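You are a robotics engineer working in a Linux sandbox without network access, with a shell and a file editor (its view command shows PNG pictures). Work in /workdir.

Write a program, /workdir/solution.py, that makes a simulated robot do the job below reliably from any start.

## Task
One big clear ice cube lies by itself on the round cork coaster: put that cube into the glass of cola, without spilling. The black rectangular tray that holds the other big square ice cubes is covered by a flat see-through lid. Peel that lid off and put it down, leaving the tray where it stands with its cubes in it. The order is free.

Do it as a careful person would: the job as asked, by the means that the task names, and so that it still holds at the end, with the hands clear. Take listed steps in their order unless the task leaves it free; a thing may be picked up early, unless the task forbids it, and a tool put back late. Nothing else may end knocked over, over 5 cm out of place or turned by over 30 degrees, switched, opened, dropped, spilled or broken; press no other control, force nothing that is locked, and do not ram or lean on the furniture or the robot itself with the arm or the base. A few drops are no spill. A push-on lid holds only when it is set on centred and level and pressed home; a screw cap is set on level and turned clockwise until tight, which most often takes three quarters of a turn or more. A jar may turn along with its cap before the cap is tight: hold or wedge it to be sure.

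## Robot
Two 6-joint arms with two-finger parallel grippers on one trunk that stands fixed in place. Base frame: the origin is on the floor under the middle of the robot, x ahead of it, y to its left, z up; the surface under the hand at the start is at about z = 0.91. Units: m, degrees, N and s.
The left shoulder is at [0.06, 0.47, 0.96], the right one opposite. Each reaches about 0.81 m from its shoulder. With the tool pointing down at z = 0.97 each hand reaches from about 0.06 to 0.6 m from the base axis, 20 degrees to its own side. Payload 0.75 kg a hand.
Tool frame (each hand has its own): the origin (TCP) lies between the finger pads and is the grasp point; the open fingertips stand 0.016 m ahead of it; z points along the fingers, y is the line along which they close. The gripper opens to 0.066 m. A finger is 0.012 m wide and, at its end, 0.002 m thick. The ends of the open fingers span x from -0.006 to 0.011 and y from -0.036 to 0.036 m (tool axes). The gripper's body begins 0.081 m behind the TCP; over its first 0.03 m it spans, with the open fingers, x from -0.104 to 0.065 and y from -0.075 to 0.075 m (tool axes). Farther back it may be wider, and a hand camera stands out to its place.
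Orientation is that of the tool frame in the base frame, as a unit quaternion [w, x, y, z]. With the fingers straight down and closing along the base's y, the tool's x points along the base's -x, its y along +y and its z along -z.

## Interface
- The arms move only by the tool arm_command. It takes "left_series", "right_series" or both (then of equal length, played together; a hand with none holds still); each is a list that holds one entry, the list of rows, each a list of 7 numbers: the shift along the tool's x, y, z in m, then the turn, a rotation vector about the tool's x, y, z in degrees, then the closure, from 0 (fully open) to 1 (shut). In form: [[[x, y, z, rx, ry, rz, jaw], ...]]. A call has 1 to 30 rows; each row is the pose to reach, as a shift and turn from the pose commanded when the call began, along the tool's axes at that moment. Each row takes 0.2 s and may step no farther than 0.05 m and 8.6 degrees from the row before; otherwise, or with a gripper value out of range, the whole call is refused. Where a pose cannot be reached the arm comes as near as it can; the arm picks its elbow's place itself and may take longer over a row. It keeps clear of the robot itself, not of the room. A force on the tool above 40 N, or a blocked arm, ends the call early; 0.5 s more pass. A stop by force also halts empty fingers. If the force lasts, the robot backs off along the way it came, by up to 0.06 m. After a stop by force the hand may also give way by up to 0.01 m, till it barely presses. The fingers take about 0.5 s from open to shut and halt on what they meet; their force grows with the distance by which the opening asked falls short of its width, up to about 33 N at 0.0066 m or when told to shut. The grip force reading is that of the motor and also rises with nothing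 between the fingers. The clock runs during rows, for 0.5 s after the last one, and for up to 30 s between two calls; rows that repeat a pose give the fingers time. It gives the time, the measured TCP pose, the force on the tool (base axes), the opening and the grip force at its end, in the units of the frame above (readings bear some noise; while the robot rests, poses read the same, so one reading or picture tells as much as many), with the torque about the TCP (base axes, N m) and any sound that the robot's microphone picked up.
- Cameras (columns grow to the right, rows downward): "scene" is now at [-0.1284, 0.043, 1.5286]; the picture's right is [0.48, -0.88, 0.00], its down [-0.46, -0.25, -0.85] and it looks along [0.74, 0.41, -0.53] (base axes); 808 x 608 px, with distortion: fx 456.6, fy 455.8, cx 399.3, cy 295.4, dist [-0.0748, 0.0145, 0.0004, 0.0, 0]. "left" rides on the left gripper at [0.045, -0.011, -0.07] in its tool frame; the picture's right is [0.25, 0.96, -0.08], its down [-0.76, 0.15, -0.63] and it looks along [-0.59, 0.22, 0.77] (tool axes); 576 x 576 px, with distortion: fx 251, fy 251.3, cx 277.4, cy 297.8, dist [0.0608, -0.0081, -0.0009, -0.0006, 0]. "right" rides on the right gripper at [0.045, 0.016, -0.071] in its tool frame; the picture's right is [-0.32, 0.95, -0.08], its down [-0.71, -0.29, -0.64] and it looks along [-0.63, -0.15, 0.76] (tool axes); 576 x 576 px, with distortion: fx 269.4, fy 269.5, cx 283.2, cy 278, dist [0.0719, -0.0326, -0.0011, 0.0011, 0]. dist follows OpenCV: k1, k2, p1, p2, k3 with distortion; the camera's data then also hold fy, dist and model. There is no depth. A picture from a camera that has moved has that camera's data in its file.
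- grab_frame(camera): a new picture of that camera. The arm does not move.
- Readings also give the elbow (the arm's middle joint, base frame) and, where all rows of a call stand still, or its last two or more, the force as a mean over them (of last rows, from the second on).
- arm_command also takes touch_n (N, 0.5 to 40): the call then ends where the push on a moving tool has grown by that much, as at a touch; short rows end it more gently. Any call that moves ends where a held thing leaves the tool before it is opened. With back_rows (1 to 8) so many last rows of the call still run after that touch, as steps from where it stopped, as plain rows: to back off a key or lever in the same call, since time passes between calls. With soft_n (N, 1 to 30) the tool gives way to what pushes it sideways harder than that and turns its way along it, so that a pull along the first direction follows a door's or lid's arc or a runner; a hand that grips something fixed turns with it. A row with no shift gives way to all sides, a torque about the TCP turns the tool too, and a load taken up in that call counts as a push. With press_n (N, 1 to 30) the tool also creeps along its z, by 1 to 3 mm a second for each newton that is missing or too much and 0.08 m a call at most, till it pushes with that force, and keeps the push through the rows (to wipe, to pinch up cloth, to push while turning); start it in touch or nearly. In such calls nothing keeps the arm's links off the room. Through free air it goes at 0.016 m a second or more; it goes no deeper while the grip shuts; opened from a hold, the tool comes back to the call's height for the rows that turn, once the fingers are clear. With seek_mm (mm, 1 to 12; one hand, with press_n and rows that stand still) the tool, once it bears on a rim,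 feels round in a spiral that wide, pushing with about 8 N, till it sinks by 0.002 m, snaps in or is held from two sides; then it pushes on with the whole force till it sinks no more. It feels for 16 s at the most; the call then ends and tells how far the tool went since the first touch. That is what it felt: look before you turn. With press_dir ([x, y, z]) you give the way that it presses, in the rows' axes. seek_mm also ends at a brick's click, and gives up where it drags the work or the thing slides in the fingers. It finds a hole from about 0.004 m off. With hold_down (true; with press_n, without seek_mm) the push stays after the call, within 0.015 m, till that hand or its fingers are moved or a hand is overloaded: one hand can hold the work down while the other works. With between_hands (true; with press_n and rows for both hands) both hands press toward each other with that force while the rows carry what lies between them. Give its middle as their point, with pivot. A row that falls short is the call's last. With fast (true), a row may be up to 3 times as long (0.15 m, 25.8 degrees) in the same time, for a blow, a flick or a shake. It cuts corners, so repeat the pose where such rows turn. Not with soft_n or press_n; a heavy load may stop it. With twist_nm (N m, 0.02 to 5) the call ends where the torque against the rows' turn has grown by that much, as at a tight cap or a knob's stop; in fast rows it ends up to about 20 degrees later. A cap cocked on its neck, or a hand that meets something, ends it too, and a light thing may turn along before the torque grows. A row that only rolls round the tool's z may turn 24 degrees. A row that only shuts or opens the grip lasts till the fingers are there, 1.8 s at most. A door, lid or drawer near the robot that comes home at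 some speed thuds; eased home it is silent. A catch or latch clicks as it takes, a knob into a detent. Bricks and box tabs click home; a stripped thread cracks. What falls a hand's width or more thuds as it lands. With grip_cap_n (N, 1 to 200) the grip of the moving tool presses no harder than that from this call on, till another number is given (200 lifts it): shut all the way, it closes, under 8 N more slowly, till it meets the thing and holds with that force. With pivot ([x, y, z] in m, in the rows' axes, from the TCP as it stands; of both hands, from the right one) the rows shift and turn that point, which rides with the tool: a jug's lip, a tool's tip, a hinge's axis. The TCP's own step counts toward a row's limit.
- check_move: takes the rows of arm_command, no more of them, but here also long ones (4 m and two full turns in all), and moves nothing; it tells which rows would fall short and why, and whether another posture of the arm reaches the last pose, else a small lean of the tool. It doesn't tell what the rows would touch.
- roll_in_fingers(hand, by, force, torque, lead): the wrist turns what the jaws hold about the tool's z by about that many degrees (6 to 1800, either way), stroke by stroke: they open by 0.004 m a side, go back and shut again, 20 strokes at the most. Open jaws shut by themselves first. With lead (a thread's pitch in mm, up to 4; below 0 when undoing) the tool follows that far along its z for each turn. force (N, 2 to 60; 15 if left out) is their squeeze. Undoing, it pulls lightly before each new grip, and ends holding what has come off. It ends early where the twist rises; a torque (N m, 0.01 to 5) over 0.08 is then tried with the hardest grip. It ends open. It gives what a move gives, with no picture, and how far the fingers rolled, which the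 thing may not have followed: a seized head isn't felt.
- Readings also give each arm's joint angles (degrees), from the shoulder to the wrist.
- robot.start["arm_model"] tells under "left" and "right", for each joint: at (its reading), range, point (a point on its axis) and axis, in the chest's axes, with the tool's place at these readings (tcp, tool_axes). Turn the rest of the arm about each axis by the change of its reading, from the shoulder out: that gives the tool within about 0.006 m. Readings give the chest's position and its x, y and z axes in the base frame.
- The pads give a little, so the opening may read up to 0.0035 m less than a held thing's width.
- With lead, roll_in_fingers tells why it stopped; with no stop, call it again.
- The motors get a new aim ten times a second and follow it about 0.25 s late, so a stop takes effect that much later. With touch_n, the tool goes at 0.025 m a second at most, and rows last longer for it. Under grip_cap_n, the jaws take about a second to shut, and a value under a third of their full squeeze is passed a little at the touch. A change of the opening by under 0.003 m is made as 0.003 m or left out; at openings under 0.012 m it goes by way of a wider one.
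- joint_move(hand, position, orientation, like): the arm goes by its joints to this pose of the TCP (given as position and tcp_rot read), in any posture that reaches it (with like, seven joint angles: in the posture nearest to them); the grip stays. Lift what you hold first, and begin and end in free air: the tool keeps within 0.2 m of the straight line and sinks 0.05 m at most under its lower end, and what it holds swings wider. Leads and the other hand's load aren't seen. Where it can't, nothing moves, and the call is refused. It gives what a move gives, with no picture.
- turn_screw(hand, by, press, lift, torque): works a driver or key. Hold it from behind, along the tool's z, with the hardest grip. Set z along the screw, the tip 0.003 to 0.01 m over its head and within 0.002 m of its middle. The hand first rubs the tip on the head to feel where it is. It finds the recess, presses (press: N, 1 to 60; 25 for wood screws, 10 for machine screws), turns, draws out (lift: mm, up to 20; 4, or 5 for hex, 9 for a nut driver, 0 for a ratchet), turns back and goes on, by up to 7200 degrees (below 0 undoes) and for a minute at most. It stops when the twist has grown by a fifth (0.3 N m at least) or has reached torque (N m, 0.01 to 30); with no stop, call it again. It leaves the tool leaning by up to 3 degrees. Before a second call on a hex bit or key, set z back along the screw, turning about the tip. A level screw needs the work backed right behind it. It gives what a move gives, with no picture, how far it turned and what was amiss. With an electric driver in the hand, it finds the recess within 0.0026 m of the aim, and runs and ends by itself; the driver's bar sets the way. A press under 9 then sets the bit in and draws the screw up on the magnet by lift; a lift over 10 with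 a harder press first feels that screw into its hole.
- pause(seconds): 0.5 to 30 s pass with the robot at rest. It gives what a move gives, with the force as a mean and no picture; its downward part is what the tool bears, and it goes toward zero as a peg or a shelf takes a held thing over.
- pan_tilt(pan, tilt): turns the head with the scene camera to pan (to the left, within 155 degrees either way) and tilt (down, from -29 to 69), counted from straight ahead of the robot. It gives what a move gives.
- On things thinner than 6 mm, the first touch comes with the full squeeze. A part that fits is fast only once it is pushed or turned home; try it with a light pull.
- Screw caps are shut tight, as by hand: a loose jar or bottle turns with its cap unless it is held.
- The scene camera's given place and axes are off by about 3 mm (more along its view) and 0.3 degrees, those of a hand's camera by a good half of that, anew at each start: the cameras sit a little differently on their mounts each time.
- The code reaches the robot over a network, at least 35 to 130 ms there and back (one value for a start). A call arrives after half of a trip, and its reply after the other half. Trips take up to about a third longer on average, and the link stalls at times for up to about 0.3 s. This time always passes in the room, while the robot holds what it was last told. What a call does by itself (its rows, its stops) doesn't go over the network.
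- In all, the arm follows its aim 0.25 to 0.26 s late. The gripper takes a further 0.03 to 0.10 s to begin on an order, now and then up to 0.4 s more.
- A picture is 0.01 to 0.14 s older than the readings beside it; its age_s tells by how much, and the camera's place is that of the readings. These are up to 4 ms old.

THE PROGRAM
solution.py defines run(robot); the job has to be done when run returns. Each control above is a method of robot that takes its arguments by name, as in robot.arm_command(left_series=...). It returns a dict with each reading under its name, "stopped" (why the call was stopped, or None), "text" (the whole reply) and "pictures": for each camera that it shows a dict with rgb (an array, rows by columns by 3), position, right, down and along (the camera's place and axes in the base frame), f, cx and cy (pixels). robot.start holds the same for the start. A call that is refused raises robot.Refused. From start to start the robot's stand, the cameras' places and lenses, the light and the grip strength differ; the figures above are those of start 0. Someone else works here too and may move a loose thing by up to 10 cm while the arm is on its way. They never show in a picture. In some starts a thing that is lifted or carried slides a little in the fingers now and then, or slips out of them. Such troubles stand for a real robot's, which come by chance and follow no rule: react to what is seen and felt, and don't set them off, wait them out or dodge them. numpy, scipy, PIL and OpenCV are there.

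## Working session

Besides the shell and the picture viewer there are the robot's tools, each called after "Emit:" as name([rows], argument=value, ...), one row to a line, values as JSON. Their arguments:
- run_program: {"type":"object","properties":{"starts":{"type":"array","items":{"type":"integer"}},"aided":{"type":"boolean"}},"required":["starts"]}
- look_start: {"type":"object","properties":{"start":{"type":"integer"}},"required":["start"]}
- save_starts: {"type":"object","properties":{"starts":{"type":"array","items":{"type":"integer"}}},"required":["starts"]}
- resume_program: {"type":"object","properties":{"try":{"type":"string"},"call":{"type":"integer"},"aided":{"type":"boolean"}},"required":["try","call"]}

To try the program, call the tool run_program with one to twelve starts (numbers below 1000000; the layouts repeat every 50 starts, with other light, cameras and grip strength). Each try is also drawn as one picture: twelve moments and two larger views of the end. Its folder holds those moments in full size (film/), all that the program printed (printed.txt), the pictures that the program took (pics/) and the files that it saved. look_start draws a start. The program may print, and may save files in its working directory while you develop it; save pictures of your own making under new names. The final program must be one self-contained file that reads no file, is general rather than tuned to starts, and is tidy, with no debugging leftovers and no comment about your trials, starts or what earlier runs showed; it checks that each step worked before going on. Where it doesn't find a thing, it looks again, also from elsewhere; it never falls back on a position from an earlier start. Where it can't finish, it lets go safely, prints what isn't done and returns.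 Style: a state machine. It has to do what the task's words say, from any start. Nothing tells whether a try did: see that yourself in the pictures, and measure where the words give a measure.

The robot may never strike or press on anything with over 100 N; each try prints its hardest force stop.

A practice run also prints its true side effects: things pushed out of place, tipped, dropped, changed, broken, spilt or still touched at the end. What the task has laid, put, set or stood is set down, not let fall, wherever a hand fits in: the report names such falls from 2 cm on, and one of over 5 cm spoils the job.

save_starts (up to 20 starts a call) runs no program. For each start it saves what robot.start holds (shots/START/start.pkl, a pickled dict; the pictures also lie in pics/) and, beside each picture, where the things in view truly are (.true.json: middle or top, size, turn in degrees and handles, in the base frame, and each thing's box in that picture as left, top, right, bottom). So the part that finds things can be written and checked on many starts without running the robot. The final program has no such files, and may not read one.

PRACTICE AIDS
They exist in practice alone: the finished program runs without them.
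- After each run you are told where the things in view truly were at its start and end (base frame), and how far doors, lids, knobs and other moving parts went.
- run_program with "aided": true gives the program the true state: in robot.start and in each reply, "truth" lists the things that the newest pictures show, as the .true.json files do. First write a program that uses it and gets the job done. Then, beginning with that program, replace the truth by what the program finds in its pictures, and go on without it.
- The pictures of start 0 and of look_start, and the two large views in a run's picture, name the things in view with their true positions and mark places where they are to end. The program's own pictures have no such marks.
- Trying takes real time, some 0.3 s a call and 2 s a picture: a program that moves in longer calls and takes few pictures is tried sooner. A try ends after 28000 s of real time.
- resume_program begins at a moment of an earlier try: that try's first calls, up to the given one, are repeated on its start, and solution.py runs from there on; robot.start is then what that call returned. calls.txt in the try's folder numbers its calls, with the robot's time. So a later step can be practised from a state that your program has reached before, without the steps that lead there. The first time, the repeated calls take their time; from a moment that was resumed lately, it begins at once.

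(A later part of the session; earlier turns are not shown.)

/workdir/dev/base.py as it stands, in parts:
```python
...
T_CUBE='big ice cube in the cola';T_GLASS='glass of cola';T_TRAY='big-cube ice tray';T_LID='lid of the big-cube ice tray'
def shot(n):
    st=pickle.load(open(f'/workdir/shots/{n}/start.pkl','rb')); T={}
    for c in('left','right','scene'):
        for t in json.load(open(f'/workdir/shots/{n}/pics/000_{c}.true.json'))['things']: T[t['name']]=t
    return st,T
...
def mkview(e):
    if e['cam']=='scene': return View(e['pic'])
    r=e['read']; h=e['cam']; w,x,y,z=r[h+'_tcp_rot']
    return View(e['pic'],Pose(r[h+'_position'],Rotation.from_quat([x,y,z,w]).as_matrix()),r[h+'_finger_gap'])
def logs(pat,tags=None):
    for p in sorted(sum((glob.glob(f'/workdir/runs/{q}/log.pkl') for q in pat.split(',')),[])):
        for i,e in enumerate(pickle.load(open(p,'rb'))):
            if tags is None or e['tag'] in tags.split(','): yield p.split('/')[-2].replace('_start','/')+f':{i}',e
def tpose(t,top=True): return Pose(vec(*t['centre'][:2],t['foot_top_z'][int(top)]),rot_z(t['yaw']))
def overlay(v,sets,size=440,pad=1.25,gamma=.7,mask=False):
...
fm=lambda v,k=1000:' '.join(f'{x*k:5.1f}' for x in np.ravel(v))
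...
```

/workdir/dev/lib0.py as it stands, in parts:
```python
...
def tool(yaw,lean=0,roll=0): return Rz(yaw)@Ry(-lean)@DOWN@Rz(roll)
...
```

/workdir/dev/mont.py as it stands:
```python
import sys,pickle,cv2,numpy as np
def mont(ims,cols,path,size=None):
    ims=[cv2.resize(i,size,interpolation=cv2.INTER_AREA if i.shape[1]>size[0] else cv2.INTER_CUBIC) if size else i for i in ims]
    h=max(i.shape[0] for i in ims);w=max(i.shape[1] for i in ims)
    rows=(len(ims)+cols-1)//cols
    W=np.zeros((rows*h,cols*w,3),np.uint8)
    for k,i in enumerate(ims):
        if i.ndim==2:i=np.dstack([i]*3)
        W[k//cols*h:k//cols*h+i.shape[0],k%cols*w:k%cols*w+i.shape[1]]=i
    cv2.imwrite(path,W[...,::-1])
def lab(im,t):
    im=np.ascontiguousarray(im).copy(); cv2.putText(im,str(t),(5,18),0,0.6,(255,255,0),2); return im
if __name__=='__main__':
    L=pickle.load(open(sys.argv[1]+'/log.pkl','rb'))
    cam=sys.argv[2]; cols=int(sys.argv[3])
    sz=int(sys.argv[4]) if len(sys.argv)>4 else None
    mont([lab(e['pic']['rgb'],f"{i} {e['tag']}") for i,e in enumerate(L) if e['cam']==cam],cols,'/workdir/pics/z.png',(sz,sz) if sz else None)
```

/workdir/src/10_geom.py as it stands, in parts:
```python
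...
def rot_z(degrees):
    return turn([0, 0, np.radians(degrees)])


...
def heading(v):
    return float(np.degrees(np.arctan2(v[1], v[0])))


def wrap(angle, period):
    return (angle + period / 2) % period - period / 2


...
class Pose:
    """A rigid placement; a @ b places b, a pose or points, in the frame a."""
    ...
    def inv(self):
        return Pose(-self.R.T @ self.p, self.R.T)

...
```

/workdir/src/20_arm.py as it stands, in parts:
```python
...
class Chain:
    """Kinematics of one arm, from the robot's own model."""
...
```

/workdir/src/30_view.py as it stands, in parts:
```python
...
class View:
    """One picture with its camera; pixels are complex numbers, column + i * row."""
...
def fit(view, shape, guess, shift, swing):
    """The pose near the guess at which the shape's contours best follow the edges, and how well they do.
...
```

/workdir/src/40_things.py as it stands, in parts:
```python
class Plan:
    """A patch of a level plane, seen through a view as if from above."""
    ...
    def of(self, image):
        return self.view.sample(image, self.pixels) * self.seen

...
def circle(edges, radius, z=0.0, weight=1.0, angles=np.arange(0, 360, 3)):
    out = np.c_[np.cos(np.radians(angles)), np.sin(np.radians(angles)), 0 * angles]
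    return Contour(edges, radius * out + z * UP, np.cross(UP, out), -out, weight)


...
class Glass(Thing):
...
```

```bash
cd /workdir && cat dev/devx.py dev/e22.py dev/base.py; for r in runs/027*; do echo == $r; cat $r/say.txt; done
```

```text
import pickle, os, re, json
np.set_printoptions(precision=4, suppress=True, linewidth=160)
MAX_GAP=0.066
T_CUBE='big ice cube in the cola';T_GLASS='glass of cola';T_TRAY='big-cube ice tray';T_LID='lid of the big-cube ice tray'
class Spy:
    """wraps robot, logs pictures and truth"""
    def __init__(s,robot):
        s.r=robot; s.start=robot.start; s.Refused=robot.Refused; s.log=[]; s.truth={}; s.last=robot.start; s.tag=''
        s.note(robot.start); s.n=int(re.search(r'start(\d+)',os.getcwd())[1]); s.T0=dict(s.truth)
    def note(s,rep):
        for t in rep.get('truth') or []: s.truth[t['name']]=t
        if 'left_position' in rep: s.last=rep
        for cam,pic in rep.get('pictures',{}).items():
            s.log.append(dict(tag=s.tag,cam=cam,pic=pic,read={k:v for k,v in s.last.items() if k not in('pictures','truth','text')},truth=dict(s.truth)))
        return rep
    def __getattr__(s,name):
        f=getattr(s.r,name)
        return lambda **kw: s.note(f(**kw))
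    def shot(s,cam,tag=''):
        s.tag=tag; return s.grab_frame(camera=cam)
    def save(s): pickle.dump(s.log,open('log.pkl','wb'))
def run(robot):
    r=Spy(robot); a=Arm(r,'left'); b=Arm(r,'right'); T=r.truth; tray=Tray()
    t=T[T_TRAY]; F=Pose(np.array(t['centre'])+[0,0,.0255],rot_z(t['yaw'])); ty=t['yaw']; P=F
    a.take_hold(); b.take_hold(); k=r.n//50
    f=lambda v:' '.join(f'{x:.0f}' for x in np.ravel(v))
    def loc(n):
        t=T[n]; return f"{f(F.inv()@t['centre']*1000)} y{t['yaw']-ty:.0f} t{t['tilt']} [{f((np.array(t['foot_top_z'])-F.p[2])*1000)}]"
    def say(t): print(f"{a.reading['time']:.0f}s tip {f(P.inv()@(a.pose@[0,-a.gap/2,.016])*1000)} g{a.gap*1000:.1f} | tray {loc(T_TRAY)} | lid {loc(T_LID)} | {t}",file=open('say.txt','a'))
    def at(x,z,L,g=0,y=0):
        R=tool_axes(0,L,90); return P@Pose(vec(x,y,z)/1000-R@[0,-g/2,.016],R)
    try:
        spot=F@vec(-.02,-.25,.10); d=spot-b.chain.shoulder; rr=np.hypot(*d[:2]); spot[:2]=b.chain.shoulder[:2]+d[:2]*min(1,.66/rr)
        b.swing(b.chain.posture(Pose(spot,tool_axes(heading(F.p-spot),50))))
        a.swing(a.chain.posture(at(-140,130,55)))
        for x,z in((-120,45),(-112,-5)):
            a.move(at(x,z,55,.066)); r.tag='tray'; P=tray.match(a.look(),[P]); say(f'{tray.score:.2f}')
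        r.tag='side'; v=b.look(); O0=tray.match(v,[F],.012); O0=O=tray.match(v,[O0],.004); say(f'obs {tray.score:.2f}')
        def lift():
            nonlocal O
            O,sc=fit(b.look(),tray.shape,O,.004,1.5); D=O0.inv()@O
            h=[(D@vec(x,0,0))[2]*1000 for x in(-.08,.08)]
            say(f"obs {sc:.2f} {f(D.p*1000)} lift {f(h)}"); return max(h)
        xw=[-78,-80,-79][k%3]
        a.move(at(-100,-15,55,.03),opening=.03,step=.008); a.move(at(xw,-15,55,.03),step=.003); say('wall')
        for z in(-3,3,9,15):
            a.move(at(xw,z,55,.03),step=.0015); say('rise')
        a.move(at(-67,10,55,.03),step=.003); say('in')
        a.move(at(-66,16,55),opening=0,rest=4); say('shut'); r.tag='peel'; a.look(); r.tag='side'
        a.move(at(-58,30,55),at(-47,38,52),at(-35,42,50),step=.003)
        path=[(-35,z,50) for z in(47,51,55,59)]+[(-18,61,50),(0,63,50)]+[(0,z,50) for z in(70,75,80,85,90)]+[(2,96,50),(5,102,52),(9,108,55),(15,114,58),(24,120,62),(34,127,66),(42,136,70),(45,148,70),(45,165,70)]
        for p in path:
            a.move(at(*p),step=.002)
            for i in range(15):
                if lift()<7: break
                a.reading=r.pause(seconds=6)
            if p[1] in(59,90,120,165): r.tag='peel'; a.look(); r.tag='side'
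        gy=(F.inv()@T[T_GLASS]['centre'])[1]*1000+160
        a.move(at(30,200,60),at(-20,200,50,y=gy),step=.015); say('over')
        P=F@Pose((-.03,gy/1000,-.051))
        for x,z,L in((10,135,50),(0,110,48),(-25,85,45),(-50,55,43),(-65,30,42),(-72,15,42)):
            a.move(at(x,z,L),step=.006); say('down')
        r.shot('scene','laid')
        a.move(at(-74,8,42,.02),opening=.02,rest=4); say('open')
        a.move(at(-95,8,42,.02),step=.004); say('back')
        a.move(at(-110,10,42,.02),step=.004); say('back')
        a.move(at(-115,90,42,.02),opening=.066); say('up'); r.tag='laid'; a.look(); r.shot('scene','laid')
    except Setback as e: say(str(e)[:70])
    finally: r.save()
import sys,pickle,json,glob,time
for f in sorted(glob.glob('/workdir/src/*.py')): exec(compile(open(f).read(),f,'exec'))
np.set_printoptions(precision=4, suppress=True, linewidth=170)
sys.path.insert(0,'/workdir/dev')
from mont import mont,lab
T_CUBE='big ice cube in the cola';T_GLASS='glass of cola';T_TRAY='big-cube ice tray';T_LID='lid of the big-cube ice tray'
def shot(n):
    st=pickle.load(open(f'/workdir/shots/{n}/start.pkl','rb')); T={}
    for c in('left','right','scene'):
        for t in json.load(open(f'/workdir/shots/{n}/pics/000_{c}.true.json'))['things']: T[t['name']]=t
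    return st,T
class Fake:
    def __init__(s,st): s.start=st
def mkview(e):
    if e['cam']=='scene': return View(e['pic'])
    r=e['read']; h=e['cam']; w,x,y,z=r[h+'_tcp_rot']
    return View(e['pic'],Pose(r[h+'_position'],Rotation.from_quat([x,y,z,w]).as_matrix()),r[h+'_finger_gap'])
def logs(pat,tags=None):
    for p in sorted(sum((glob.glob(f'/workdir/runs/{q}/log.pkl') for q in pat.split(',')),[])):
        for i,e in enumerate(pickle.load(open(p,'rb'))):
            if tags is None or e['tag'] in tags.split(','): yield p.split('/')[-2].replace('_start','/')+f':{i}',e
def tpose(t,top=True): return Pose(vec(*t['centre'][:2],t['foot_top_z'][int(top)]),rot_z(t['yaw']))
def overlay(v,sets,size=440,pad=1.25,gamma=.7,mask=False):
    px=[v.project(P) for P,_ in sets]; a=px[0]; a=np.clip(a.real,0,v.rgb.shape[1])+1j*np.clip(a.imag,0,v.rgb.shape[0])
    c=(a.real.max()+a.real.min())/2+1j*(a.imag.max()+a.imag.min())/2; w=max(np.ptp(a.real),np.ptp(a.imag),20)*pad; k=size/w; o=c-w/2*(1+1j)
    rgb=255*(v.rgb/255)**gamma
    if mask: rgb[...,2]+=(1-v.free)*60
    im=cv2.warpAffine(rgb.clip(0,255).astype(np.uint8),np.array([[k,0,-k*o.real],[0,k,-k*o.imag]]),(size,size),flags=cv2.INTER_CUBIC)
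    for a,(_,col) in zip(px,sets):
        if col is None: continue
        for p in (a-o)*k*16: cv2.circle(im,(int(p.real),int(p.imag)),10,col,-1,cv2.LINE_AA,4)
    return im
def pts(shape,pose,v): return np.concatenate([pose@c.points for c in shape(pose.inv()@v.pose.p)])
fm=lambda v,k=1000:' '.join(f'{x*k:5.1f}' for x in np.ravel(v))
Z='/workdir/pics/z.png'
== runs/027_start115
17s tip -117 3 42 g66.0 | tray 0 0 -25 y0 t0 [-51 -1] | lid 0 0 -2 y0 t0 [-5 1] | 0.56
19s tip -111 0 -6 g66.0 | tray 0 0 -25 y0 t0 [-51 -1] | lid 0 0 -2 y0 t0 [-5 1] | 0.58
19s tip -111 0 -6 g66.0 | tray 0 0 -25 y0 t0 [-51 -1] | lid 0 0 -2 y0 t0 [-5 1] | obs 0.73
24s tip -79 -1 -15 g30.0 | tray 0 0 -25 y0 t0 [-51 -1] | lid 0 0 -2 y0 t0 [-5 1] | wall
27s tip -80 -0 -8 g30.3 | tray 0 0 -25 y0 t0 [-51 -1] | lid 0 0 -1 y0 t0 [-5 3] | rise
29s tip -81 -0 -4 g30.4 | tray 0 0 -24 y0 t1 [-51 2] | lid 0 0 0 y0 t1 [-5 5] | rise
31s tip -80 0 9 g30.0 | tray 1 0 -25 y-1 t0 [-51 -1] | lid 1 0 6 y-1 t0 [-5 17] | rise
33s tip -79 -0 15 g30.0 | tray 1 0 -25 y-1 t0 [-51 -1] | lid 2 0 9 y-1 t0 [-5 23] | rise
35s tip -67 -0 9 g30.0 | tray 1 0 -25 y-1 t0 [-51 -1] | lid 2 0 10 y-1 t0 [-5 24] | in
37s tip -65 1 15 g2.3 | tray -3 2 -25 y-1 t0 [-51 -1] | lid -1 2 13 y-1 t0 [-5 31] | shut
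43s tip -34 3 49 g2.3 | tray -4 1 -25 y0 t0 [-51 -1] | lid 22 1 20 y0 t22 [-24 66] | obs 0.68 -4 1 -1 lift -0 -2
45s tip -34 3 50 g2.3 | tray -4 2 -25 y0 t0 [-51 -1] | lid 21 1 21 y0 t23 [-25 68] | obs 0.76 -4 2 -3 lift -2 -4
47s tip -34 3 51 g2.3 | tray -4 2 -25 y0 t0 [-51 -1] | lid 21 1 21 y0 t24 [-25 68] | obs 0.76 -4 2 -3 lift -2 -4
49s tip -34 3 55 g2.3 | tray -6 1 -25 y0 t0 [-51 -1] | lid 20 1 22 y0 t27 [-27 72] | obs 0.76 -6 3 -4 lift -2 -5
53s tip -18 4 60 g2.3 | tray -8 1 -25 y0 t0 [-51 -1] | lid 18 1 24 y0 t23 [-28 78] | obs 0.76 -8 3 -4 lift -2 -6
56s tip 0 5 63 g2.3 | tray -8 1 -25 y0 t0 [-51 -1] | lid 20 1 24 y0 t28 [-32 80] | obs 0.75 -8 3 -4 lift -2 -6
59s tip 1 5 69 g2.3 | tray -8 1 -25 y0 t0 [-51 -1] | lid 24 0 25 y0 t36 [-36 88] | obs 0.76 -8 3 -4 lift -2 -5
61s tip 1 5 75 g2.3 | tray -8 1 -25 y0 t0 [-51 -1] | lid 29 1 27 y1 t41 [-38 94] | obs 0.78 -8 3 -5 lift -3 -6
63s tip 1 5 79 g2.3 | tray -8 1 -25 y0 t0 [-51 -1] | lid 35 0 28 y1 t48 [-40 98] | obs 0.78 -8 3 -5 lift -3 -7
65s tip 1 4 82 g2.3 | tray -8 1 -25 y0 t0 [-51 -1] | lid 43 -0 28 y2 t57 [-43 100] | obs 0.78 -8 3 -5 lift -3 -7
67s tip 1 4 83 g2.3 | tray -8 0 -25 y-1 t0 [-51 0] | lid 44 -0 29 y2 t57 [-42 100] | obs 0.79 -8 3 -5 lift -3 -7
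70s tip 3 2 85 g2.3 | tray -7 -1 -24 y-2 t1 [-51 2] | lid 43 -3 31 y1 t58 [-40 104] | obs 0.72 -8 1 -4 lift -3 -5
72s tip 6 1 87 g2.3 | tray -7 -1 -25 y-2 t0 [-51 0] | lid 46 -4 31 y2 t60 [-42 104] | obs 0.75 -8 1 -4 lift -3 -6
74s tip 8 0 92 g2.3 | tray -8 -2 -23 y-2 t2 [-51 3] | lid 47 -5 34 y2 t64 [-40 108] | obs 0.63 -9 1 -3 lift -2 -3
76s tip 14 -0 107 g2.5 | tray -7 -3 -25 y-2 t0 [-51 -1] | lid 43 -5 52 y2 t69 [-23 128] | obs 0.76 -8 1 -5 lift -3 -7
79s tip 23 0 117 g2.5 | tray -7 -3 -25 y-2 t0 [-51 -1] | lid 46 -7 64 y0 t66 [-14 140] | obs 0.76 -8 1 -5 lift -3 -7
82s tip 33 -1 118 g2.5 | tray -7 -3 -25 y-2 t0 [-51 -1] | lid 60 -9 66 y-1 t63 [-9 142] | obs 0.76 -8 1 -5 lift -3 -7
84s tip 41 0 128 g2.5 | tray -7 -3 -25 y-2 t0 [-51 -1] | lid 69 -8 78 y0 t61 [4 152] | obs 0.75 -7 1 -5 lift -4 -7
87s tip 45 -0 144 g2.5 | tray -7 -3 -25 y-2 t0 [-51 -1] | lid 73 -9 94 y-1 t61 [20 168] | obs 0.76 -7 1 -5 lift -4 -7
91s tip 45 0 159 g2.5 | tray -7 -3 -25 y-2 t0 [-51 -1] | lid 73 -10 110 y-1 t61 [35 183] | obs 0.76 -7 1 -5 lift -4 -6
91s tip 45 0 159 g2.5 | tray -7 -3 -25 y-2 t0 [-51 -1] | lid 73 -10 110 y-1 t61 [35 183] | the left arm cannot reach [0.559 0.42  1.18 ]
== runs/027_start16
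13s tip -124 -5 50 g66.1 | tray 0 0 -25 y0 t0 [-50 1] | lid 0 0 -0 y0 t0 [-3 3] | 0.68
15s tip -114 -1 -6 g66.1 | tray 0 0 -25 y0 t0 [-50 1] | lid 0 0 -0 y0 t0 [-3 3] | 0.60
15s tip -114 -1 -6 g66.1 | tray 0 0 -25 y0 t0 [-50 1] | lid 0 0 -0 y0 t0 [-3 3] | obs 0.77
20s tip -77 0 -13 g30.0 | tray 0 0 -25 y0 t0 [-50 1] | lid 0 0 -0 y0 t0 [-3 3] | wall
22s tip -78 1 -5 g30.4 | tray 0 0 -25 y0 t0 [-50 1] | lid 0 0 1 y0 t0 [-3 5] | rise
24s tip -79 1 0 g30.4 | tray 1 -1 -22 y0 t2 [-51 6] | lid 2 -0 3 y0 t2 [-3 9] | rise
26s tip -79 1 6 g30.4 | tray 2 -0 -20 y0 t4 [-51 11] | lid 4 -0 5 y0 t4 [-4 15] | rise
28s tip -78 -0 16 g30.0 | tray 3 -1 -25 y0 t0 [-50 1] | lid 4 -0 11 y0 t0 [-3 24] | rise
30s tip -66 1 11 g30.0 | tray 3 -1 -25 y0 t0 [-50 1] | lid 4 -0 10 y0 t0 [-3 24] | in
31s tip -64 1 16 g2.3 | tray -2 -1 -25 y0 t0 [-50 1] | lid 0 -1 14 y0 t0 [-3 30] | shut
37s tip -36 -2 45 g2.3 | tray -2 -1 -25 y0 t0 [-50 1] | lid 24 0 20 y0 t20 [-24 63] | obs 0.76 -2 -0 -0 lift 1 -1
39s tip -35 -2 48 g2.3 | tray -3 -0 -25 y0 t0 [-50 1] | lid 24 0 20 y0 t22 [-26 66] | obs 0.76 -3 -0 0 lift 1 -1
40s tip -35 -1 50 g2.3 | tray -4 0 -25 y1 t0 [-50 1] | lid 23 1 20 y0 t24 [-28 68] | obs 0.76 -5 0 0 lift 1 -1
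42s tip -35 0 54 g2.3 | tray -7 2 -25 y1 t0 [-50 1] | lid 22 3 21 y1 t28 [-31 72] | obs 0.78 -6 3 -1 lift 1 -2
45s tip -18 -1 61 g2.3 | tray -7 2 -25 y1 t0 [-50 1] | lid 32 3 20 y1 t37 [-40 79] | obs 0.78 -6 3 -1 lift 1 -2
49s tip -0 -1 63 g2.3 | tray -7 2 -25 y1 t0 [-50 1] | lid 53 3 21 y1 t39 [-38 81] | obs 0.77 -6 3 -1 lift 1 -2
51s tip -1 0 65 g2.3 | tray -9 3 -25 y2 t0 [-50 1] | lid 53 4 22 y1 t41 [-40 83] | obs 0.77 -9 4 -0 lift 1 -2
53s tip 0 0 69 g2.3 | tray -10 4 -24 y2 t1 [-50 3] | lid 53 6 24 y1 t43 [-39 87] | obs 0.77 -10 4 0 lift 1 -0
54s tip -0 0 72 g2.3 | tray -11 4 -22 y2 t2 [-51 6] | lid 52 5 27 y1 t44 [-37 91] | obs 0.75 -12 5 2 lift 1 3
56s tip -0 0 76 g2.3 | tray -11 4 -21 y2 t3 [-51 9] | lid 51 6 30 y1 t45 [-35 95] | obs 0.74 -13 5 3 lift 1 5
58s tip -0 0 82 g2.3 | tray -13 3 -19 y2 t5 [-51 13] | lid 51 6 33 y2 t47 [-32 101] | obs 0.74 -14 5 5 lift 1 9
65s tip -0 0 82 g2.3 | tray -13 3 -19 y2 t4 [-51 12] | lid 53 6 33 y2 t52 [-34 101] | obs 0.75 -14 5 5 lift 1 9
72s tip -0 0 83 g2.3 | tray -13 4 -20 y2 t4 [-51 11] | lid 51 6 33 y2 t52 [-34 102] | obs 0.75 -15 5 5 lift 1 8
79s tip -0 0 83 g2.3 | tray -13 4 -20 y2 t3 [-51 10] | lid 51 6 33 y2 t52 [-35 102] | obs 0.75 -15 5 4 lift 1 8
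86s tip -0 0 83 g2.3 | tray -13 4 -21 y2 t3 [-51 9] | lid 50 5 33 y2 t53 [-35 102] | obs 0.76 -14 5 4 lift 1 7
88s tip 1 1 90 g2.3 | tray -14 5 -18 y3 t5 [-51 14] | lid 49 7 39 y2 t54 [-31 109] | obs 0.75 -16 6 6 lift 1 10
95s tip 2 1 91 g2.3 | tray -14 5 -19 y3 t4 [-51 13] | lid 48 7 39 y3 t57 [-32 109] | obs 0.75 -15 6 5 lift 1 10
102s tip 2 1 91 g2.3 | tray -16 5 -19 y3 t4 [-51 12] | lid 48 7 39 y3 t58 [-32 109] | obs 0.75 -15 7 5 lift 1 9
109s tip 2 1 91 g2.3 | tray -16 5 -20 y3 t4 [-51 11] | lid 47 6 39 y3 t58 [-32 109] | obs 0.74 -16 6 5 lift 1 8
116s tip 2 1 91 g2.3 | tray -16 5 -20 y3 t3 [-51 10] | lid 46 7 37 y3 t58 [-32 109] | obs 0.74 -16 6 4 lift 1 7
123s tip 2 1 91 g2.3 | tray -16 5 -21 y3 t3 [-51 9] | lid 46 7 37 y3 t58 [-33 109] | obs 0.75 -16 6 4 lift 1 6
125s tip 5 -0 99 g2.3 | tray -13 4 -25 y2 t0 [-50 1] | lid 39 5 45 y2 t63 [-30 120] | obs 0.76 -14 4 0 lift 1 -0
127s tip 8 -1 104 g2.3 | tray -13 4 -25 y2 t0 [-50 1] | lid 39 3 49 y2 t66 [-27 126] | obs 0.77 -14 4 -0 lift 1 -1
129s tip 14 -1 112 g2.3 | tray -13 4 -25 y2 t0 [-50 1] | lid 44 3 59 y2 t66 [-18 136] | obs 0.78 -14 5 -0 lift 1 -2
131s tip 24 -0 117 g2.3 | tray -13 4 -25 y2 t0 [-50 1] | lid 55 2 64 y2 t64 [-12 140] | obs 0.79 -14 5 -1 lift 1 -2
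134s tip 34 1 125 g2.3 | tray -13 4 -25 y2 t0 [-50 1] | lid 65 2 72 y1 t62 [-3 147] | obs 0.79 -14 5 -1 lift 1 -2
136s tip 42 1 134 g2.3 | tray -13 4 -25 y2 t0 [-50 1] | lid 74 1 81 y1 t61 [7 155] | obs 0.79 -14 5 -1 lift 1 -2
139s tip 45 1 146 g2.3 | tray -13 4 -25 y2 t0 [-50 1] | lid 78 1 94 y1 t61 [20 168] | obs 0.80 -14 5 -1 lift 1 -2
142s tip 46 1 162 g2.3 | tray -13 4 -25 y2 t0 [-50 1] | lid 80 1 112 y1 t61 [37 186] | obs 0.80 -14 5 -1 lift 1 -2
150s tip -21 390 199 g2.3 | tray -13 4 -25 y2 t0 [-50 1] | lid -13 411 145 y13 t71 [63 226] | over
155s tip 9 0 133 g2.3 | tray -13 4 -25 y2 t0 [-50 1] | lid 6 403 26 y5 t59 [-50 102] | down
157s tip -1 1 110 g2.3 | tray -13 4 -25 y2 t0 [-50 1] | lid 15 403 13 y3 t32 [-50 77] | down
160s tip -26 0 83 g2.7 | tray -13 4 -25 y2 t0 [-50 1] | lid -8 404 -0 y2 t29 [-50 49] | down
160s tip -26 0 83 g2.7 | tray -13 4 -25 y2 t0 [-50 1] | lid -8 404 -0 y2 t29 [-50 49] | the left arm cannot reach [0.156 0.9   0.983]
== runs/027_start69cat: runs/027_start69/say.txt: No such file or directory
```

```bash
cd /workdir && cat dev/e21.py; cat dev/t22.py; cat dev/t20.py; cat dev/mont.py; ls runs/027_start16 runs/027_start16/pics | head -80
```

```text
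def run(robot):
    s=X(robot); a=s.a; T=s.T; f=lambda v:' '.join(f'{x:.0f}' for x in np.ravel(v))
    alpha,L,L2,cap,zend={0:(0,0,0,6,-.02),1:(12,0,0,6,-.01),2:(20,30,30,6,0),3:(0,55,45,12,.01),4:(10,45,0,33,-.015)}[s.r.n//50]
    def say(t):
        c=T[T_CUBE]; g=T[T_GLASS]
        print(f"{t:8s} t{a.reading['time']:.0f} g{a.gap*1000:.1f} {a.reading['left_gripper_force']}N cube in tool {f((E@a.pose).inv()@c['centre']*1000)} y{wrap(c['yaw']-heading(a.pose.R[:,1]),90):.0f} t{c['tilt']} | cube-rim {f((vec(*c['centre'])-g['centre']-UP*.046)*1000)} glass {f((vec(*g['centre'])-s.r.T0[T_GLASS]['centre'])*1000)} t{g['tilt']} F {f(a.reading['left_ft_force'])}",file=open('say.txt','a'))
        if 'sound' in a.reading['text'].lower() or 'hear' in a.reading['text'].lower(): print('   ',a.reading['text'][-200:],file=open('say.txt','a'))
    look=lambda tag: View(s.r.shot('left',tag)['pictures']['left'],a.pose,a.gap)
    E=Pose()
    try:
        c=vec(*T[T_CUBE]['centre']); h=heading(c-a.chain.shoulder); h+=wrap(T[T_CUBE]['yaw']-h,90)+alpha
        R=tool_axes(h,L); at=lambda d: E.inv()@Pose(c-R[:,2]*d,R)
        a.move(at(.08)); G=Pose(c-UP*.0205)
        P,sc=fit(look('cube'),coaster_shape(T['coaster']['size'][0]/2),G,.008,(3,3,.1)); E=G@P.inv()
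        a.move(at(.04),at(.018),step=.008); say('at'); look('at')
        a.grip(0,rows=6,grip_cap_n=cap); say('shut')
        a.move(at(.025).shifted(UP*.03),step=.008); say('lift'); look('lift')
        g=vec(*T[T_GLASS]['centre'])+[0,0,.046]; h=heading(g-a.chain.shoulder); R2=tool_axes(h,L2)
        over=lambda z,b=0: E.inv()@Pose(g+UP*z-R2[:,2]*(.018+b),R2)
        up=at(.08); up.p[2]=g[2]+.07
        a.move(up,over(.035,.03)); G=Pose(g)
        P,sc=fit(look('over'),glass_shape,G,.008,(3,3,.1)); E=G@P.inv(); say(f'over {sc:.2f}')
        a.move(over(.035)); look('over')
        for z in np.arange(.02,zend-.001,-.005):
            a.move(over(z),step=.004); say(f'z{z:.3f}')
        look('in'); s.r.shot('scene','in')
        a.grip(.046,rows=5); say('open')
        a.move(over(zend+.03,.03),step=.006); say('out'); a.grip(.066); look('out');  s.r.shot('scene','out'); a.reading=s.r.pause(seconds=3); say('end')
    except Setback as e: say(str(e)[:70])
    finally: s.r.save()
exec(open('/workdir/dev/base.py').read())
cam=sys.argv[1]
for n in range(*map(int,sys.argv[2:5])):
    st,T=shot(n); v=mkview(dict(cam=cam,pic=st['pictures'][cam],read=st)); near=vec(.5,.3,.91); t=time.time(); out=[]
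    for name,f,G in(('co',lambda:find_coaster(v,near,.6,.048,.03),tpose(T[T_CUBE],0)),('gl',lambda:find_glass(v,near,.6),tpose(T[T_GLASS])),('tr',lambda:find_tray(v,near,.45),tpose(T[T_TRAY]))):
        P=f(); out.append(f"{name} {fm(P.p-G.p) if P else '      -          '} {best_fit.scores}")
    print(n,*out,find_tray.peaks[:1],f'{wrap(heading(P.R[:,0])-T[T_TRAY]["yaw"],180):.0f}' if P else '',f'{time.time()-t:.1f}s')
exec(open('/workdir/dev/base.py').read()); exec(open('/workdir/dev/cube0.py').read())
D=[]
for n,e in list(logs('024_start*,025_start*,023_start[25]','cube,at')):
    v=mkview(e); tc=e['truth']['coaster']; G=tpose(tc); sh=coaster_shape(tc['size'][0]/2)
    P,s=fit(v,sh,G,.008,(3,3,.1)); D.append((n,v,P@Pose(UP*CUBE/2)))
def hess(I,s):
    g=gradient(I,s); gx,gy=g.real.astype('f4'),g.imag.astype('f4'); d=lambda a,x,y: cv2.Scharr(a,cv2.CV_32F,x,y)/32
    return (d(gx,1,0)+1j*d(gx,0,1))**2+(d(gy,1,0)+1j*d(gy,0,1))**2
def field(v,s1=.4,s2=.7,w=3,h=0.7,a=.6,b=.6,sb=3,eps=.004,cap=.1,sc=1.5):
    l=gradient(v.light,s1)**2; q=l+w*gradient(v.warmth,s2)**2+h*hess(v.light,s1)
    m=abs(q); big=blur(abs(gradient(v.light,1.5))**2,sc)
    return q/(a*m+b*blur(m,sb)+eps**2)/(1+(big/cap**2)**2)
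for kw in eval(sys.argv[1]):
    R=[]
    for n,v,C in D:
        v.any_edges=field(v,**kw); S,yaws,pl=cube_scores(v,C,.03,.0015)
        good=(np.linalg.norm(pl,axis=1)<.006)[None]&(abs(wrap(yaws,90))<=10)[:,None]; far=(np.linalg.norm(pl,axis=1)>.008)[None]|(abs(wrap(yaws,90))>15)[:,None]
        R.append((S[good].max(),S[far].max()))
    R=np.array(R); d=R[:,0]-R[:,1]; print(kw,R.mean(0).round(3),'ratio',np.median(R[:,0]/R[:,1]).round(2),'bad',(d<0).sum(),[(D[i][0],*R[i].round(2).tolist()) for i in np.argsort(d)[:5]],flush=True)
import sys,pickle,cv2,numpy as np
def mont(ims,cols,path,size=None):
    ims=[cv2.resize(i,size,interpolation=cv2.INTER_AREA if i.shape[1]>size[0] else cv2.INTER_CUBIC) if size else i for i in ims]
    h=max(i.shape[0] for i in ims);w=max(i.shape[1] for i in ims)
    rows=(len(ims)+cols-1)//cols
    W=np.zeros((rows*h,cols*w,3),np.uint8)
    for k,i in enumerate(ims):
        if i.ndim==2:i=np.dstack([i]*3)
        W[k//cols*h:k//cols*h+i.shape[0],k%cols*w:k%cols*w+i.shape[1]]=i
    cv2.imwrite(path,W[...,::-1])
def lab(im,t):
    im=np.ascontiguousarray(im).copy(); cv2.putText(im,str(t),(5,18),0,0.6,(255,255,0),2); return im
if __name__=='__main__':
    L=pickle.load(open(sys.argv[1]+'/log.pkl','rb'))
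    cam=sys.argv[2]; cols=int(sys.argv[3])
    sz=int(sys.argv[4]) if len(sys.argv)>4 else None
    mont([lab(e['pic']['rgb'],f"{i} {e['tag']}") for i,e in enumerate(L) if e['cam']==cam],cols,'/workdir/pics/z.png',(sz,sz) if sz else None)
runs/027_start16:
calls.txt
film
film.png
log.pkl
pics
printed.txt
say.txt
solution.py

runs/027_start16/pics:
000_left.json
000_left.png
000_right.json
000_right.png
000_scene.json
000_scene.png
009_left.json
009_left.png
011_left.json
011_left.png
012_right.json
012_right.png
024_left.json
024_left.png
028_right.json
028_right.png
030_right.json
030_right.png
032_right.json
032_right.png
035_right.json
035_right.png
036_left.json
036_left.png
038_right.json
038_right.png
041_right.json
041_right.png
043_right.json
043_right.png
045_right.json
045_right.png
048_right.json
048_right.png
050_right.json
050_right.png
052_right.json
052_right.png
055_right.json
055_right.png
058_right.json
058_right.png
061_right.json
061_right.png
064_right.json
064_right.png
065_left.json
065_left.png
067_right.json
067_right.png
070_right.json
070_right.png
073_right.json
073_right.png
076_right.json
076_right.png
079_right.json
079_right.png
082_right.json
082_right.png
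084_right.json
084_right.png
086_right.json
086_right.png
088_right.json
088_right.png
091_right.json
091_right.png
092_left.json
```

View /workdir/start0/pics/000_scene.png

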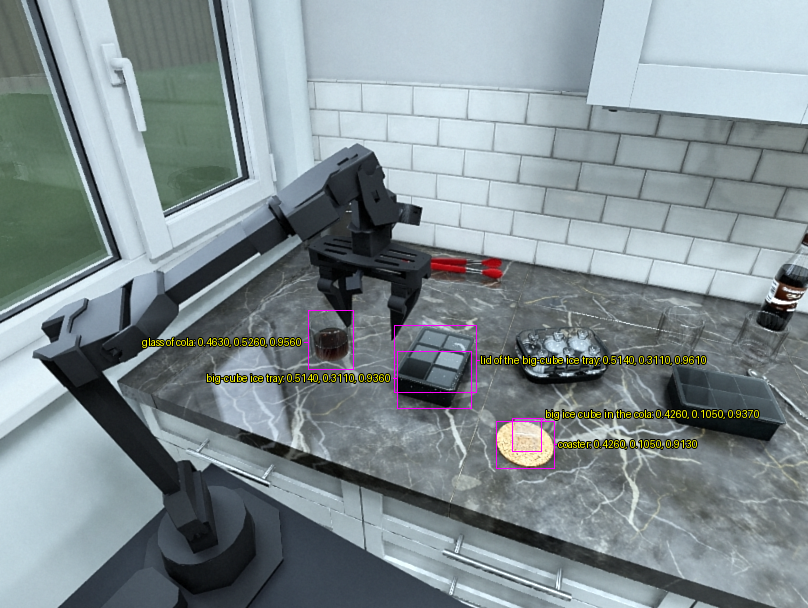

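```bash
cd /workdir && cat > dev/t24.py <<'E'
exec(open('/workdir/dev/base.py').read())
for n in range(38):
    st,T=shot(n); F=tpose(T[T_TRAY]); F=Pose(F.p,rot_z(wrap(T[T_TRAY]['yaw'],180)))
    sh=Chain(st,'left').shoulder
    o=f"{n:2d} tray {fm(F.p[:2],100)} y{heading(F.R[:,0]):4.0f} |"
    for k in (T_GLASS,T_CUBE): o+=f" {fm((F.inv()@T[k]['centre'])[:2],100)} |"
    o+=f" Lsh {fm((F.inv()@sh)[:2],100)} Rsh {fm((F.inv()@(sh*[1,-1,1]))[:2],100)} L0 {fm(st['left_position'],100)} R0 {fm(st['right_position'],100)} {st['head pan, tilt']}"
    print(o)
print(list(T))
E
python3 dev/t24.py
```

```text
 0 tray  51.4  31.1 y   7 |  -2.4  22.0 | -11.2 -19.4 | Lsh -43.1  21.3 Rsh -54.6 -72.0 L0  28.2  30.9 119.0 R0  30.0 -47.0 115.8 [28.7, 32.0]
 1 tray  53.0  31.9 y   6 |  -6.0  22.9 | -12.0 -21.3 | Lsh -45.2  19.9 Rsh -55.0 -73.5 L0  24.6  34.0 122.3 R0  30.0 -47.0 115.8 [24.7, 51.3]
 2 tray  57.3   9.3 y   0 |  -6.3  21.7 | -10.5 -20.1 | Lsh -51.3  37.7 Rsh -51.3 -56.3 L0  29.4  19.9 118.5 R0  30.0 -47.0 115.8 [13.5, 33.0]
 3 tray  63.2  15.3 y  -7 |  -5.5  24.0 | -11.7 -18.7 | Lsh -60.6  24.5 Rsh -49.2 -68.8 L0  29.8  29.4 119.4 R0  30.0 -47.0 115.7 [15.2, 40.1]
 4 tray  50.8  38.8 y   3 |  -3.8  23.2 | -12.7 -20.0 | Lsh -44.3  10.5 Rsh -49.2 -83.3 L0  28.4  39.7 118.0 R0  30.0 -46.9 115.8 [31.3, 34.7]
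 5 tray  49.7  13.0 y   2 |  -6.1  19.9 | -11.0 -19.7 | Lsh -42.5  35.5 Rsh -45.7 -58.4 L0  26.8  23.1 118.2 R0  30.0 -47.0 115.8 [23.6, 46.1]
 6 tray  60.6  25.7 y  -7 |  -6.1  23.2 | -12.4 -20.7 | Lsh -56.8  14.5 Rsh -45.3 -78.8 L0  26.9  32.1 119.6 R0  30.0 -46.9 115.7 [23.9, 32.9]
 7 tray  52.4  11.9 y   6 |  -5.1  19.4 | -10.9 -19.3 | Lsh -42.5  39.8 Rsh -52.3 -53.7 L0  26.8  23.2 119.1 R0  30.0 -47.0 115.7 [2.0, 48.8]
 8 tray  51.2   9.2 y   1 |  -5.0  21.3 | -11.3 -19.2 | Lsh -44.5  38.6 Rsh -46.2 -55.4 L0  30.6  18.1 118.8 R0  30.0 -47.0 115.7 [20.6, 36.9]
 9 tray  50.4  17.3 y   2 |  -2.6  19.4 | -11.2 -18.9 | Lsh -43.3  31.2 Rsh -46.6 -62.7 L0  29.1  30.1 118.6 R0  30.0 -47.0 115.8 [16.0, 48.5]
10 tray  57.0  10.6 y  -4 |  -5.0  21.1 | -11.2 -21.2 | Lsh -53.4  32.8 Rsh -46.9 -61.0 L0  30.4  18.2 119.6 R0  30.0 -47.0 115.7 [11.0, 36.4]
11 tray  62.2  24.5 y  -6 |  -5.2  20.5 | -11.8 -20.5 | Lsh -58.3  16.5 Rsh -48.4 -77.0 L0  25.9  32.9 119.6 R0  30.0 -46.9 115.7 [13.5, 33.0]
12 tray  59.2  32.7 y   5 |  -3.4  19.7 | -11.6 -21.2 | Lsh -51.7  18.9 Rsh -59.9 -74.8 L0  27.8  31.4 119.5 R0  30.0 -47.1 115.8 [10.2, 33.8]
13 tray  61.8  15.3 y  -4 |  -2.9  21.4 | -11.1 -20.0 | Lsh -57.9  27.7 Rsh -51.3 -66.0 L0  26.8  23.3 118.3 R0  30.0 -47.0 115.7 [13.4, 43.1]
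14 tray  57.4  23.1 y  -4 |  -6.2  22.5 | -11.3 -18.7 | Lsh -53.0  20.2 Rsh -46.4 -73.5 L0  27.8  31.3 118.1 R0  30.0 -47.0 115.8 [11.2, 47.8]
15 tray  54.3   3.3 y  -5 |  -5.4  24.3 | -11.9 -20.9 | Lsh -51.9  39.3 Rsh -43.7 -54.3 L0  26.5  12.0 118.0 R0  30.0 -47.0 115.7 [3.1, 49.8]
16 tray  46.7  64.9 y  38 |  -5.7  23.0 | -11.3 -21.3 | Lsh -43.1  10.9 Rsh -101.0 -63.1 L0  27.7  31.5 122.4 R0  30.0 -47.0 115.8 [52.2, 41.3]
17 tray  54.3   6.6 y  -6 |  -5.4  23.6 | -12.0 -19.0 | Lsh -52.3  35.1 Rsh -42.4 -58.4 L0  25.8  13.2 118.8 R0  30.0 -47.1 115.7 [4.0, 36.4]
18 tray  53.3  14.5 y  -2 |  -6.4  21.5 | -13.1 -20.3 | Lsh -48.4  30.8 Rsh -45.1 -63.1 L0  30.1  29.1 119.5 R0  30.0 -47.0 115.8 [18.4, 34.1]
19 tray  63.2  14.6 y   6 |  -6.5  22.9 | -11.5 -19.4 | Lsh -53.5  38.2 Rsh -63.3 -55.3 L0  29.5  19.7 119.0 R0  30.0 -47.0 115.8 [23.2, 46.6]
20 tray  55.2   9.5 y   5 |  -4.5  22.7 | -12.0 -21.2 | Lsh -45.7  41.6 Rsh -53.9 -52.0 L0  28.1  21.6 119.0 R0  30.0 -47.0 115.8 [-0.2, 52.1]
21 tray  51.5  11.8 y   1 |  -2.6  20.2 | -10.8 -20.0 | Lsh -44.9  36.0 Rsh -46.5 -58.0 L0  27.0  23.0 119.5 R0  30.0 -47.0 115.8 [18.6, 40.9]
22 tray  54.9   5.8 y  -1 |  -2.6  21.9 | -11.1 -20.6 | Lsh -49.6  40.4 Rsh -48.0 -53.7 L0  26.5  11.9 118.8 R0  30.0 -47.0 115.7 [10.1, 49.6]
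23 tray  51.6  15.9 y   3 |  -6.1  21.7 | -11.5 -18.7 | Lsh -43.9  33.4 Rsh -48.8 -60.4 L0  27.0  22.9 118.2 R0  30.0 -47.0 115.8 [3.8, 54.5]
24 tray  52.7   3.7 y  -4 |  -7.0  22.0 | -10.7 -20.3 | Lsh -49.6  39.9 Rsh -43.1 -53.8 L0  26.1  12.7 118.0 R0  30.0 -47.1 115.8 [-0.3, 54.0]
25 tray  48.9  31.9 y   2 |  -6.3  20.0 | -11.5 -19.0 | Lsh -42.3  16.6 Rsh -45.6 -77.4 L0  28.3  30.9 118.7 R0  30.0 -47.0 115.8 [36.9, 32.3]
26 tray  53.9   9.9 y  -2 |  -2.3  21.6 | -11.9 -20.9 | Lsh -49.1  35.4 Rsh -45.9 -58.5 L0  28.8  20.7 119.6 R0  30.0 -47.0 115.8 [14.5, 37.7]
27 tray  61.7  14.2 y   7 |  -6.2  22.1 | -12.5 -19.5 | Lsh -51.3  39.3 Rsh -62.7 -54.0 L0  27.3  22.5 118.4 R0  30.0 -47.0 115.8 [1.1, 30.9]
28 tray  51.5   8.8 y  -2 |  -5.7  22.2 | -12.5 -20.7 | Lsh -46.8  36.6 Rsh -43.5 -57.4 L0  28.9  20.5 118.0 R0  30.0 -47.0 115.7 [8.8, 40.5]
29 tray  53.1  31.8 y  -2 |  -5.7  23.1 | -11.8 -20.4 | Lsh -47.6  13.5 Rsh -44.3 -80.4 L0  29.5  41.1 120.0 R0  30.0 -47.0 115.8 [32.7, 43.7]
30 tray  53.2  18.8 y   5 |  -6.2  21.0 | -12.5 -19.4 | Lsh -44.6  32.2 Rsh -52.8 -61.4 L0  28.5  30.6 118.4 R0  30.0 -47.0 115.8 [14.0, 42.4]
31 tray  56.0   8.2 y  -6 |  -4.4  24.5 | -11.7 -21.0 | Lsh -53.8  33.4 Rsh -43.9 -60.1 L0  27.6  22.3 118.3 R0  30.0 -47.0 115.7 [18.4, 36.2]
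32 tray  58.0  29.5 y  -6 |  -4.9  21.1 | -11.7 -19.4 | Lsh -53.5  12.0 Rsh -43.7 -81.5 L0  28.2  30.9 119.1 R0  30.0 -47.0 115.8 [34.9, 36.3]
33 tray  54.9   9.5 y   2 |  -5.3  21.6 | -12.5 -20.3 | Lsh -47.6  39.2 Rsh -50.8 -54.7 L0  29.1  20.3 118.8 R0  30.0 -47.0 115.7 [7.3, 38.8]
34 tray  55.6  33.9 y   5 |  -5.7  22.7 | -12.1 -18.9 | Lsh -48.3  17.4 Rsh -56.5 -76.3 L0  25.9  38.8 121.2 R0  30.0 -47.0 115.7 [19.8, 33.3]
35 tray  50.6   9.7 y   3 |  -4.8  23.8 | -11.9 -20.9 | Lsh -42.6  39.6 Rsh -47.5 -54.3 L0  27.3  22.6 119.7 R0  30.0 -47.0 115.8 [7.7, 38.0]
36 tray  50.5   8.2 y   1 |  -3.7  20.3 | -12.8 -21.0 | Lsh -43.8  39.6 Rsh -45.5 -54.4 L0  29.9  19.1 119.8 R0  30.0 -47.0 115.8 [19.4, 39.6]
37 tray  51.5  12.4 y   4 |  -5.0  23.4 | -10.7 -20.1 | Lsh -43.0  37.7 Rsh -49.5 -56.1 L0  29.5  19.8 119.8 R0  30.0 -47.1 115.8 [17.0, 38.5]
['big ice cube in the cola', 'glass of cola', 'big-cube ice tray', 'lid of the big-cube ice tray', 'lid of the spare ice tray', 'spare ice tray', 'coaster']
```

```bash
cd /workdir && cat > dev/t25.py <<'E'
exec(open('/workdir/dev/base.py').read())
ims=[]
for n in map(int,sys.argv[1].split(',')):
    st,T=shot(n); F=tpose(T[T_TRAY],0); F=Pose(F.p,rot_z(wrap(T[T_TRAY]['yaw'],180)))
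    v=View(st['pictures']['scene']); p=Plan(v,F,.66,.003)
    im=np.dstack([p.of(v.rgb[...,c]) for c in range(3)])[::-1,::-1].astype(np.uint8).copy()
    for k in range(-6,7):
        for j in range(-6,7): cv2.circle(im,(int(220+k*33.33),int(220+j*33.33)),1,(0,255,0),-1)
    sh=F.inv()@Chain(st,'left').shoulder; cv2.circle(im,(int(220-sh[1]/.003),int(220-sh[0]/.003)),5,(255,0,0),-1)
    ims.append(lab(im,n))
mont(ims,3,Z)
E
python3 dev/t25.py 0,2,3,15,16,19
```

```text
(no output)
```

View /workdir/pics/z.png

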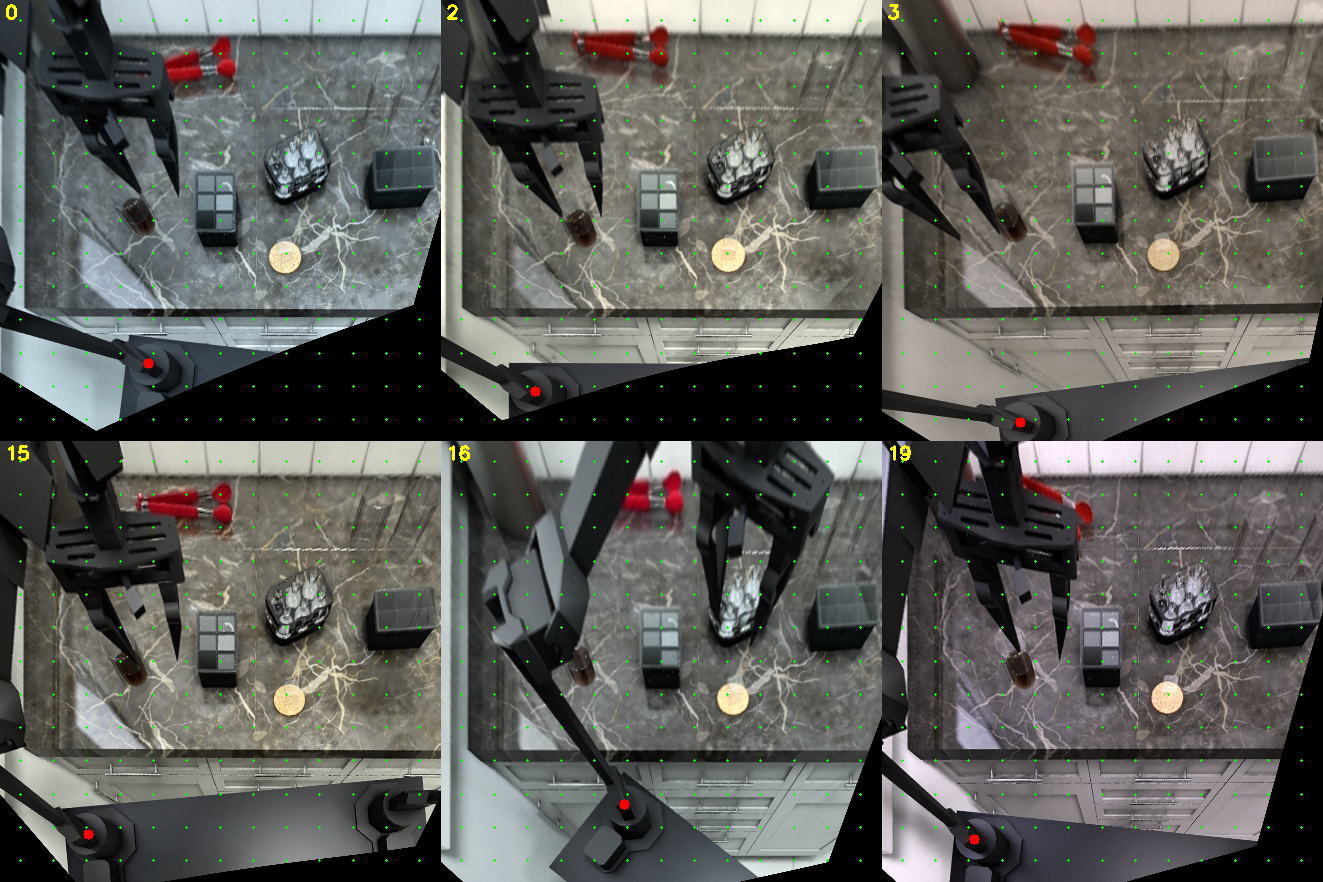

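```bash
cd /workdir && cat > dev/t26.py <<'E'
exec(open('/workdir/dev/base.py').read())
st,T=shot(0); c=Chain(st,'left'); print(c.points,c.axes,np.degrees(c.limits),np.degrees(c.rest),c.tool.p)
ims=[]
for n,e in list(logs('026*','out'))+list(logs('025_start5*','glass'))[:5]:
    v=mkview(e); g=Glass(); G=tpose(e['truth'][T_GLASS]); P,s=fit(v,g.shape,G,.008,(3,3,.1) if e['cam']=='left' else .1)
    ims.append(lab(overlay(v,[(P@circle('',.0435).points,(0,255,0))],300,1.6),f'{n} {s:.2f}'))
mont(ims,5,Z)
E
python3 dev/t26.py
```

```text
[[0.0601 0.4702 0.9119]
 [0.0601 0.4702 0.96  ]
 [0.0619 0.4689 1.2658]
 [0.2095 0.3622 1.3486]
 [0.2833 0.3089 1.39  ]
 [0.2825 0.3093 1.2852]] [[ 0.      0.     -1.    ]
 [ 0.5857  0.8105  0.    ]
 [ 0.5857  0.8105  0.    ]
 [-0.7379  0.5332 -0.4137]
 [ 0.5862  0.8101 -0.0014]
 [ 0.0074 -0.0036  1.    ]] [[-175.  175.]
 [-104.   70.]
 [   2.  178.]
 [-175.  175.]
 [-105.  126.]
 [-175.  175.]] [ 35.85 -10.8   76.36   0.09 114.91  35.73] [0.2819 0.3096 1.1902]
```

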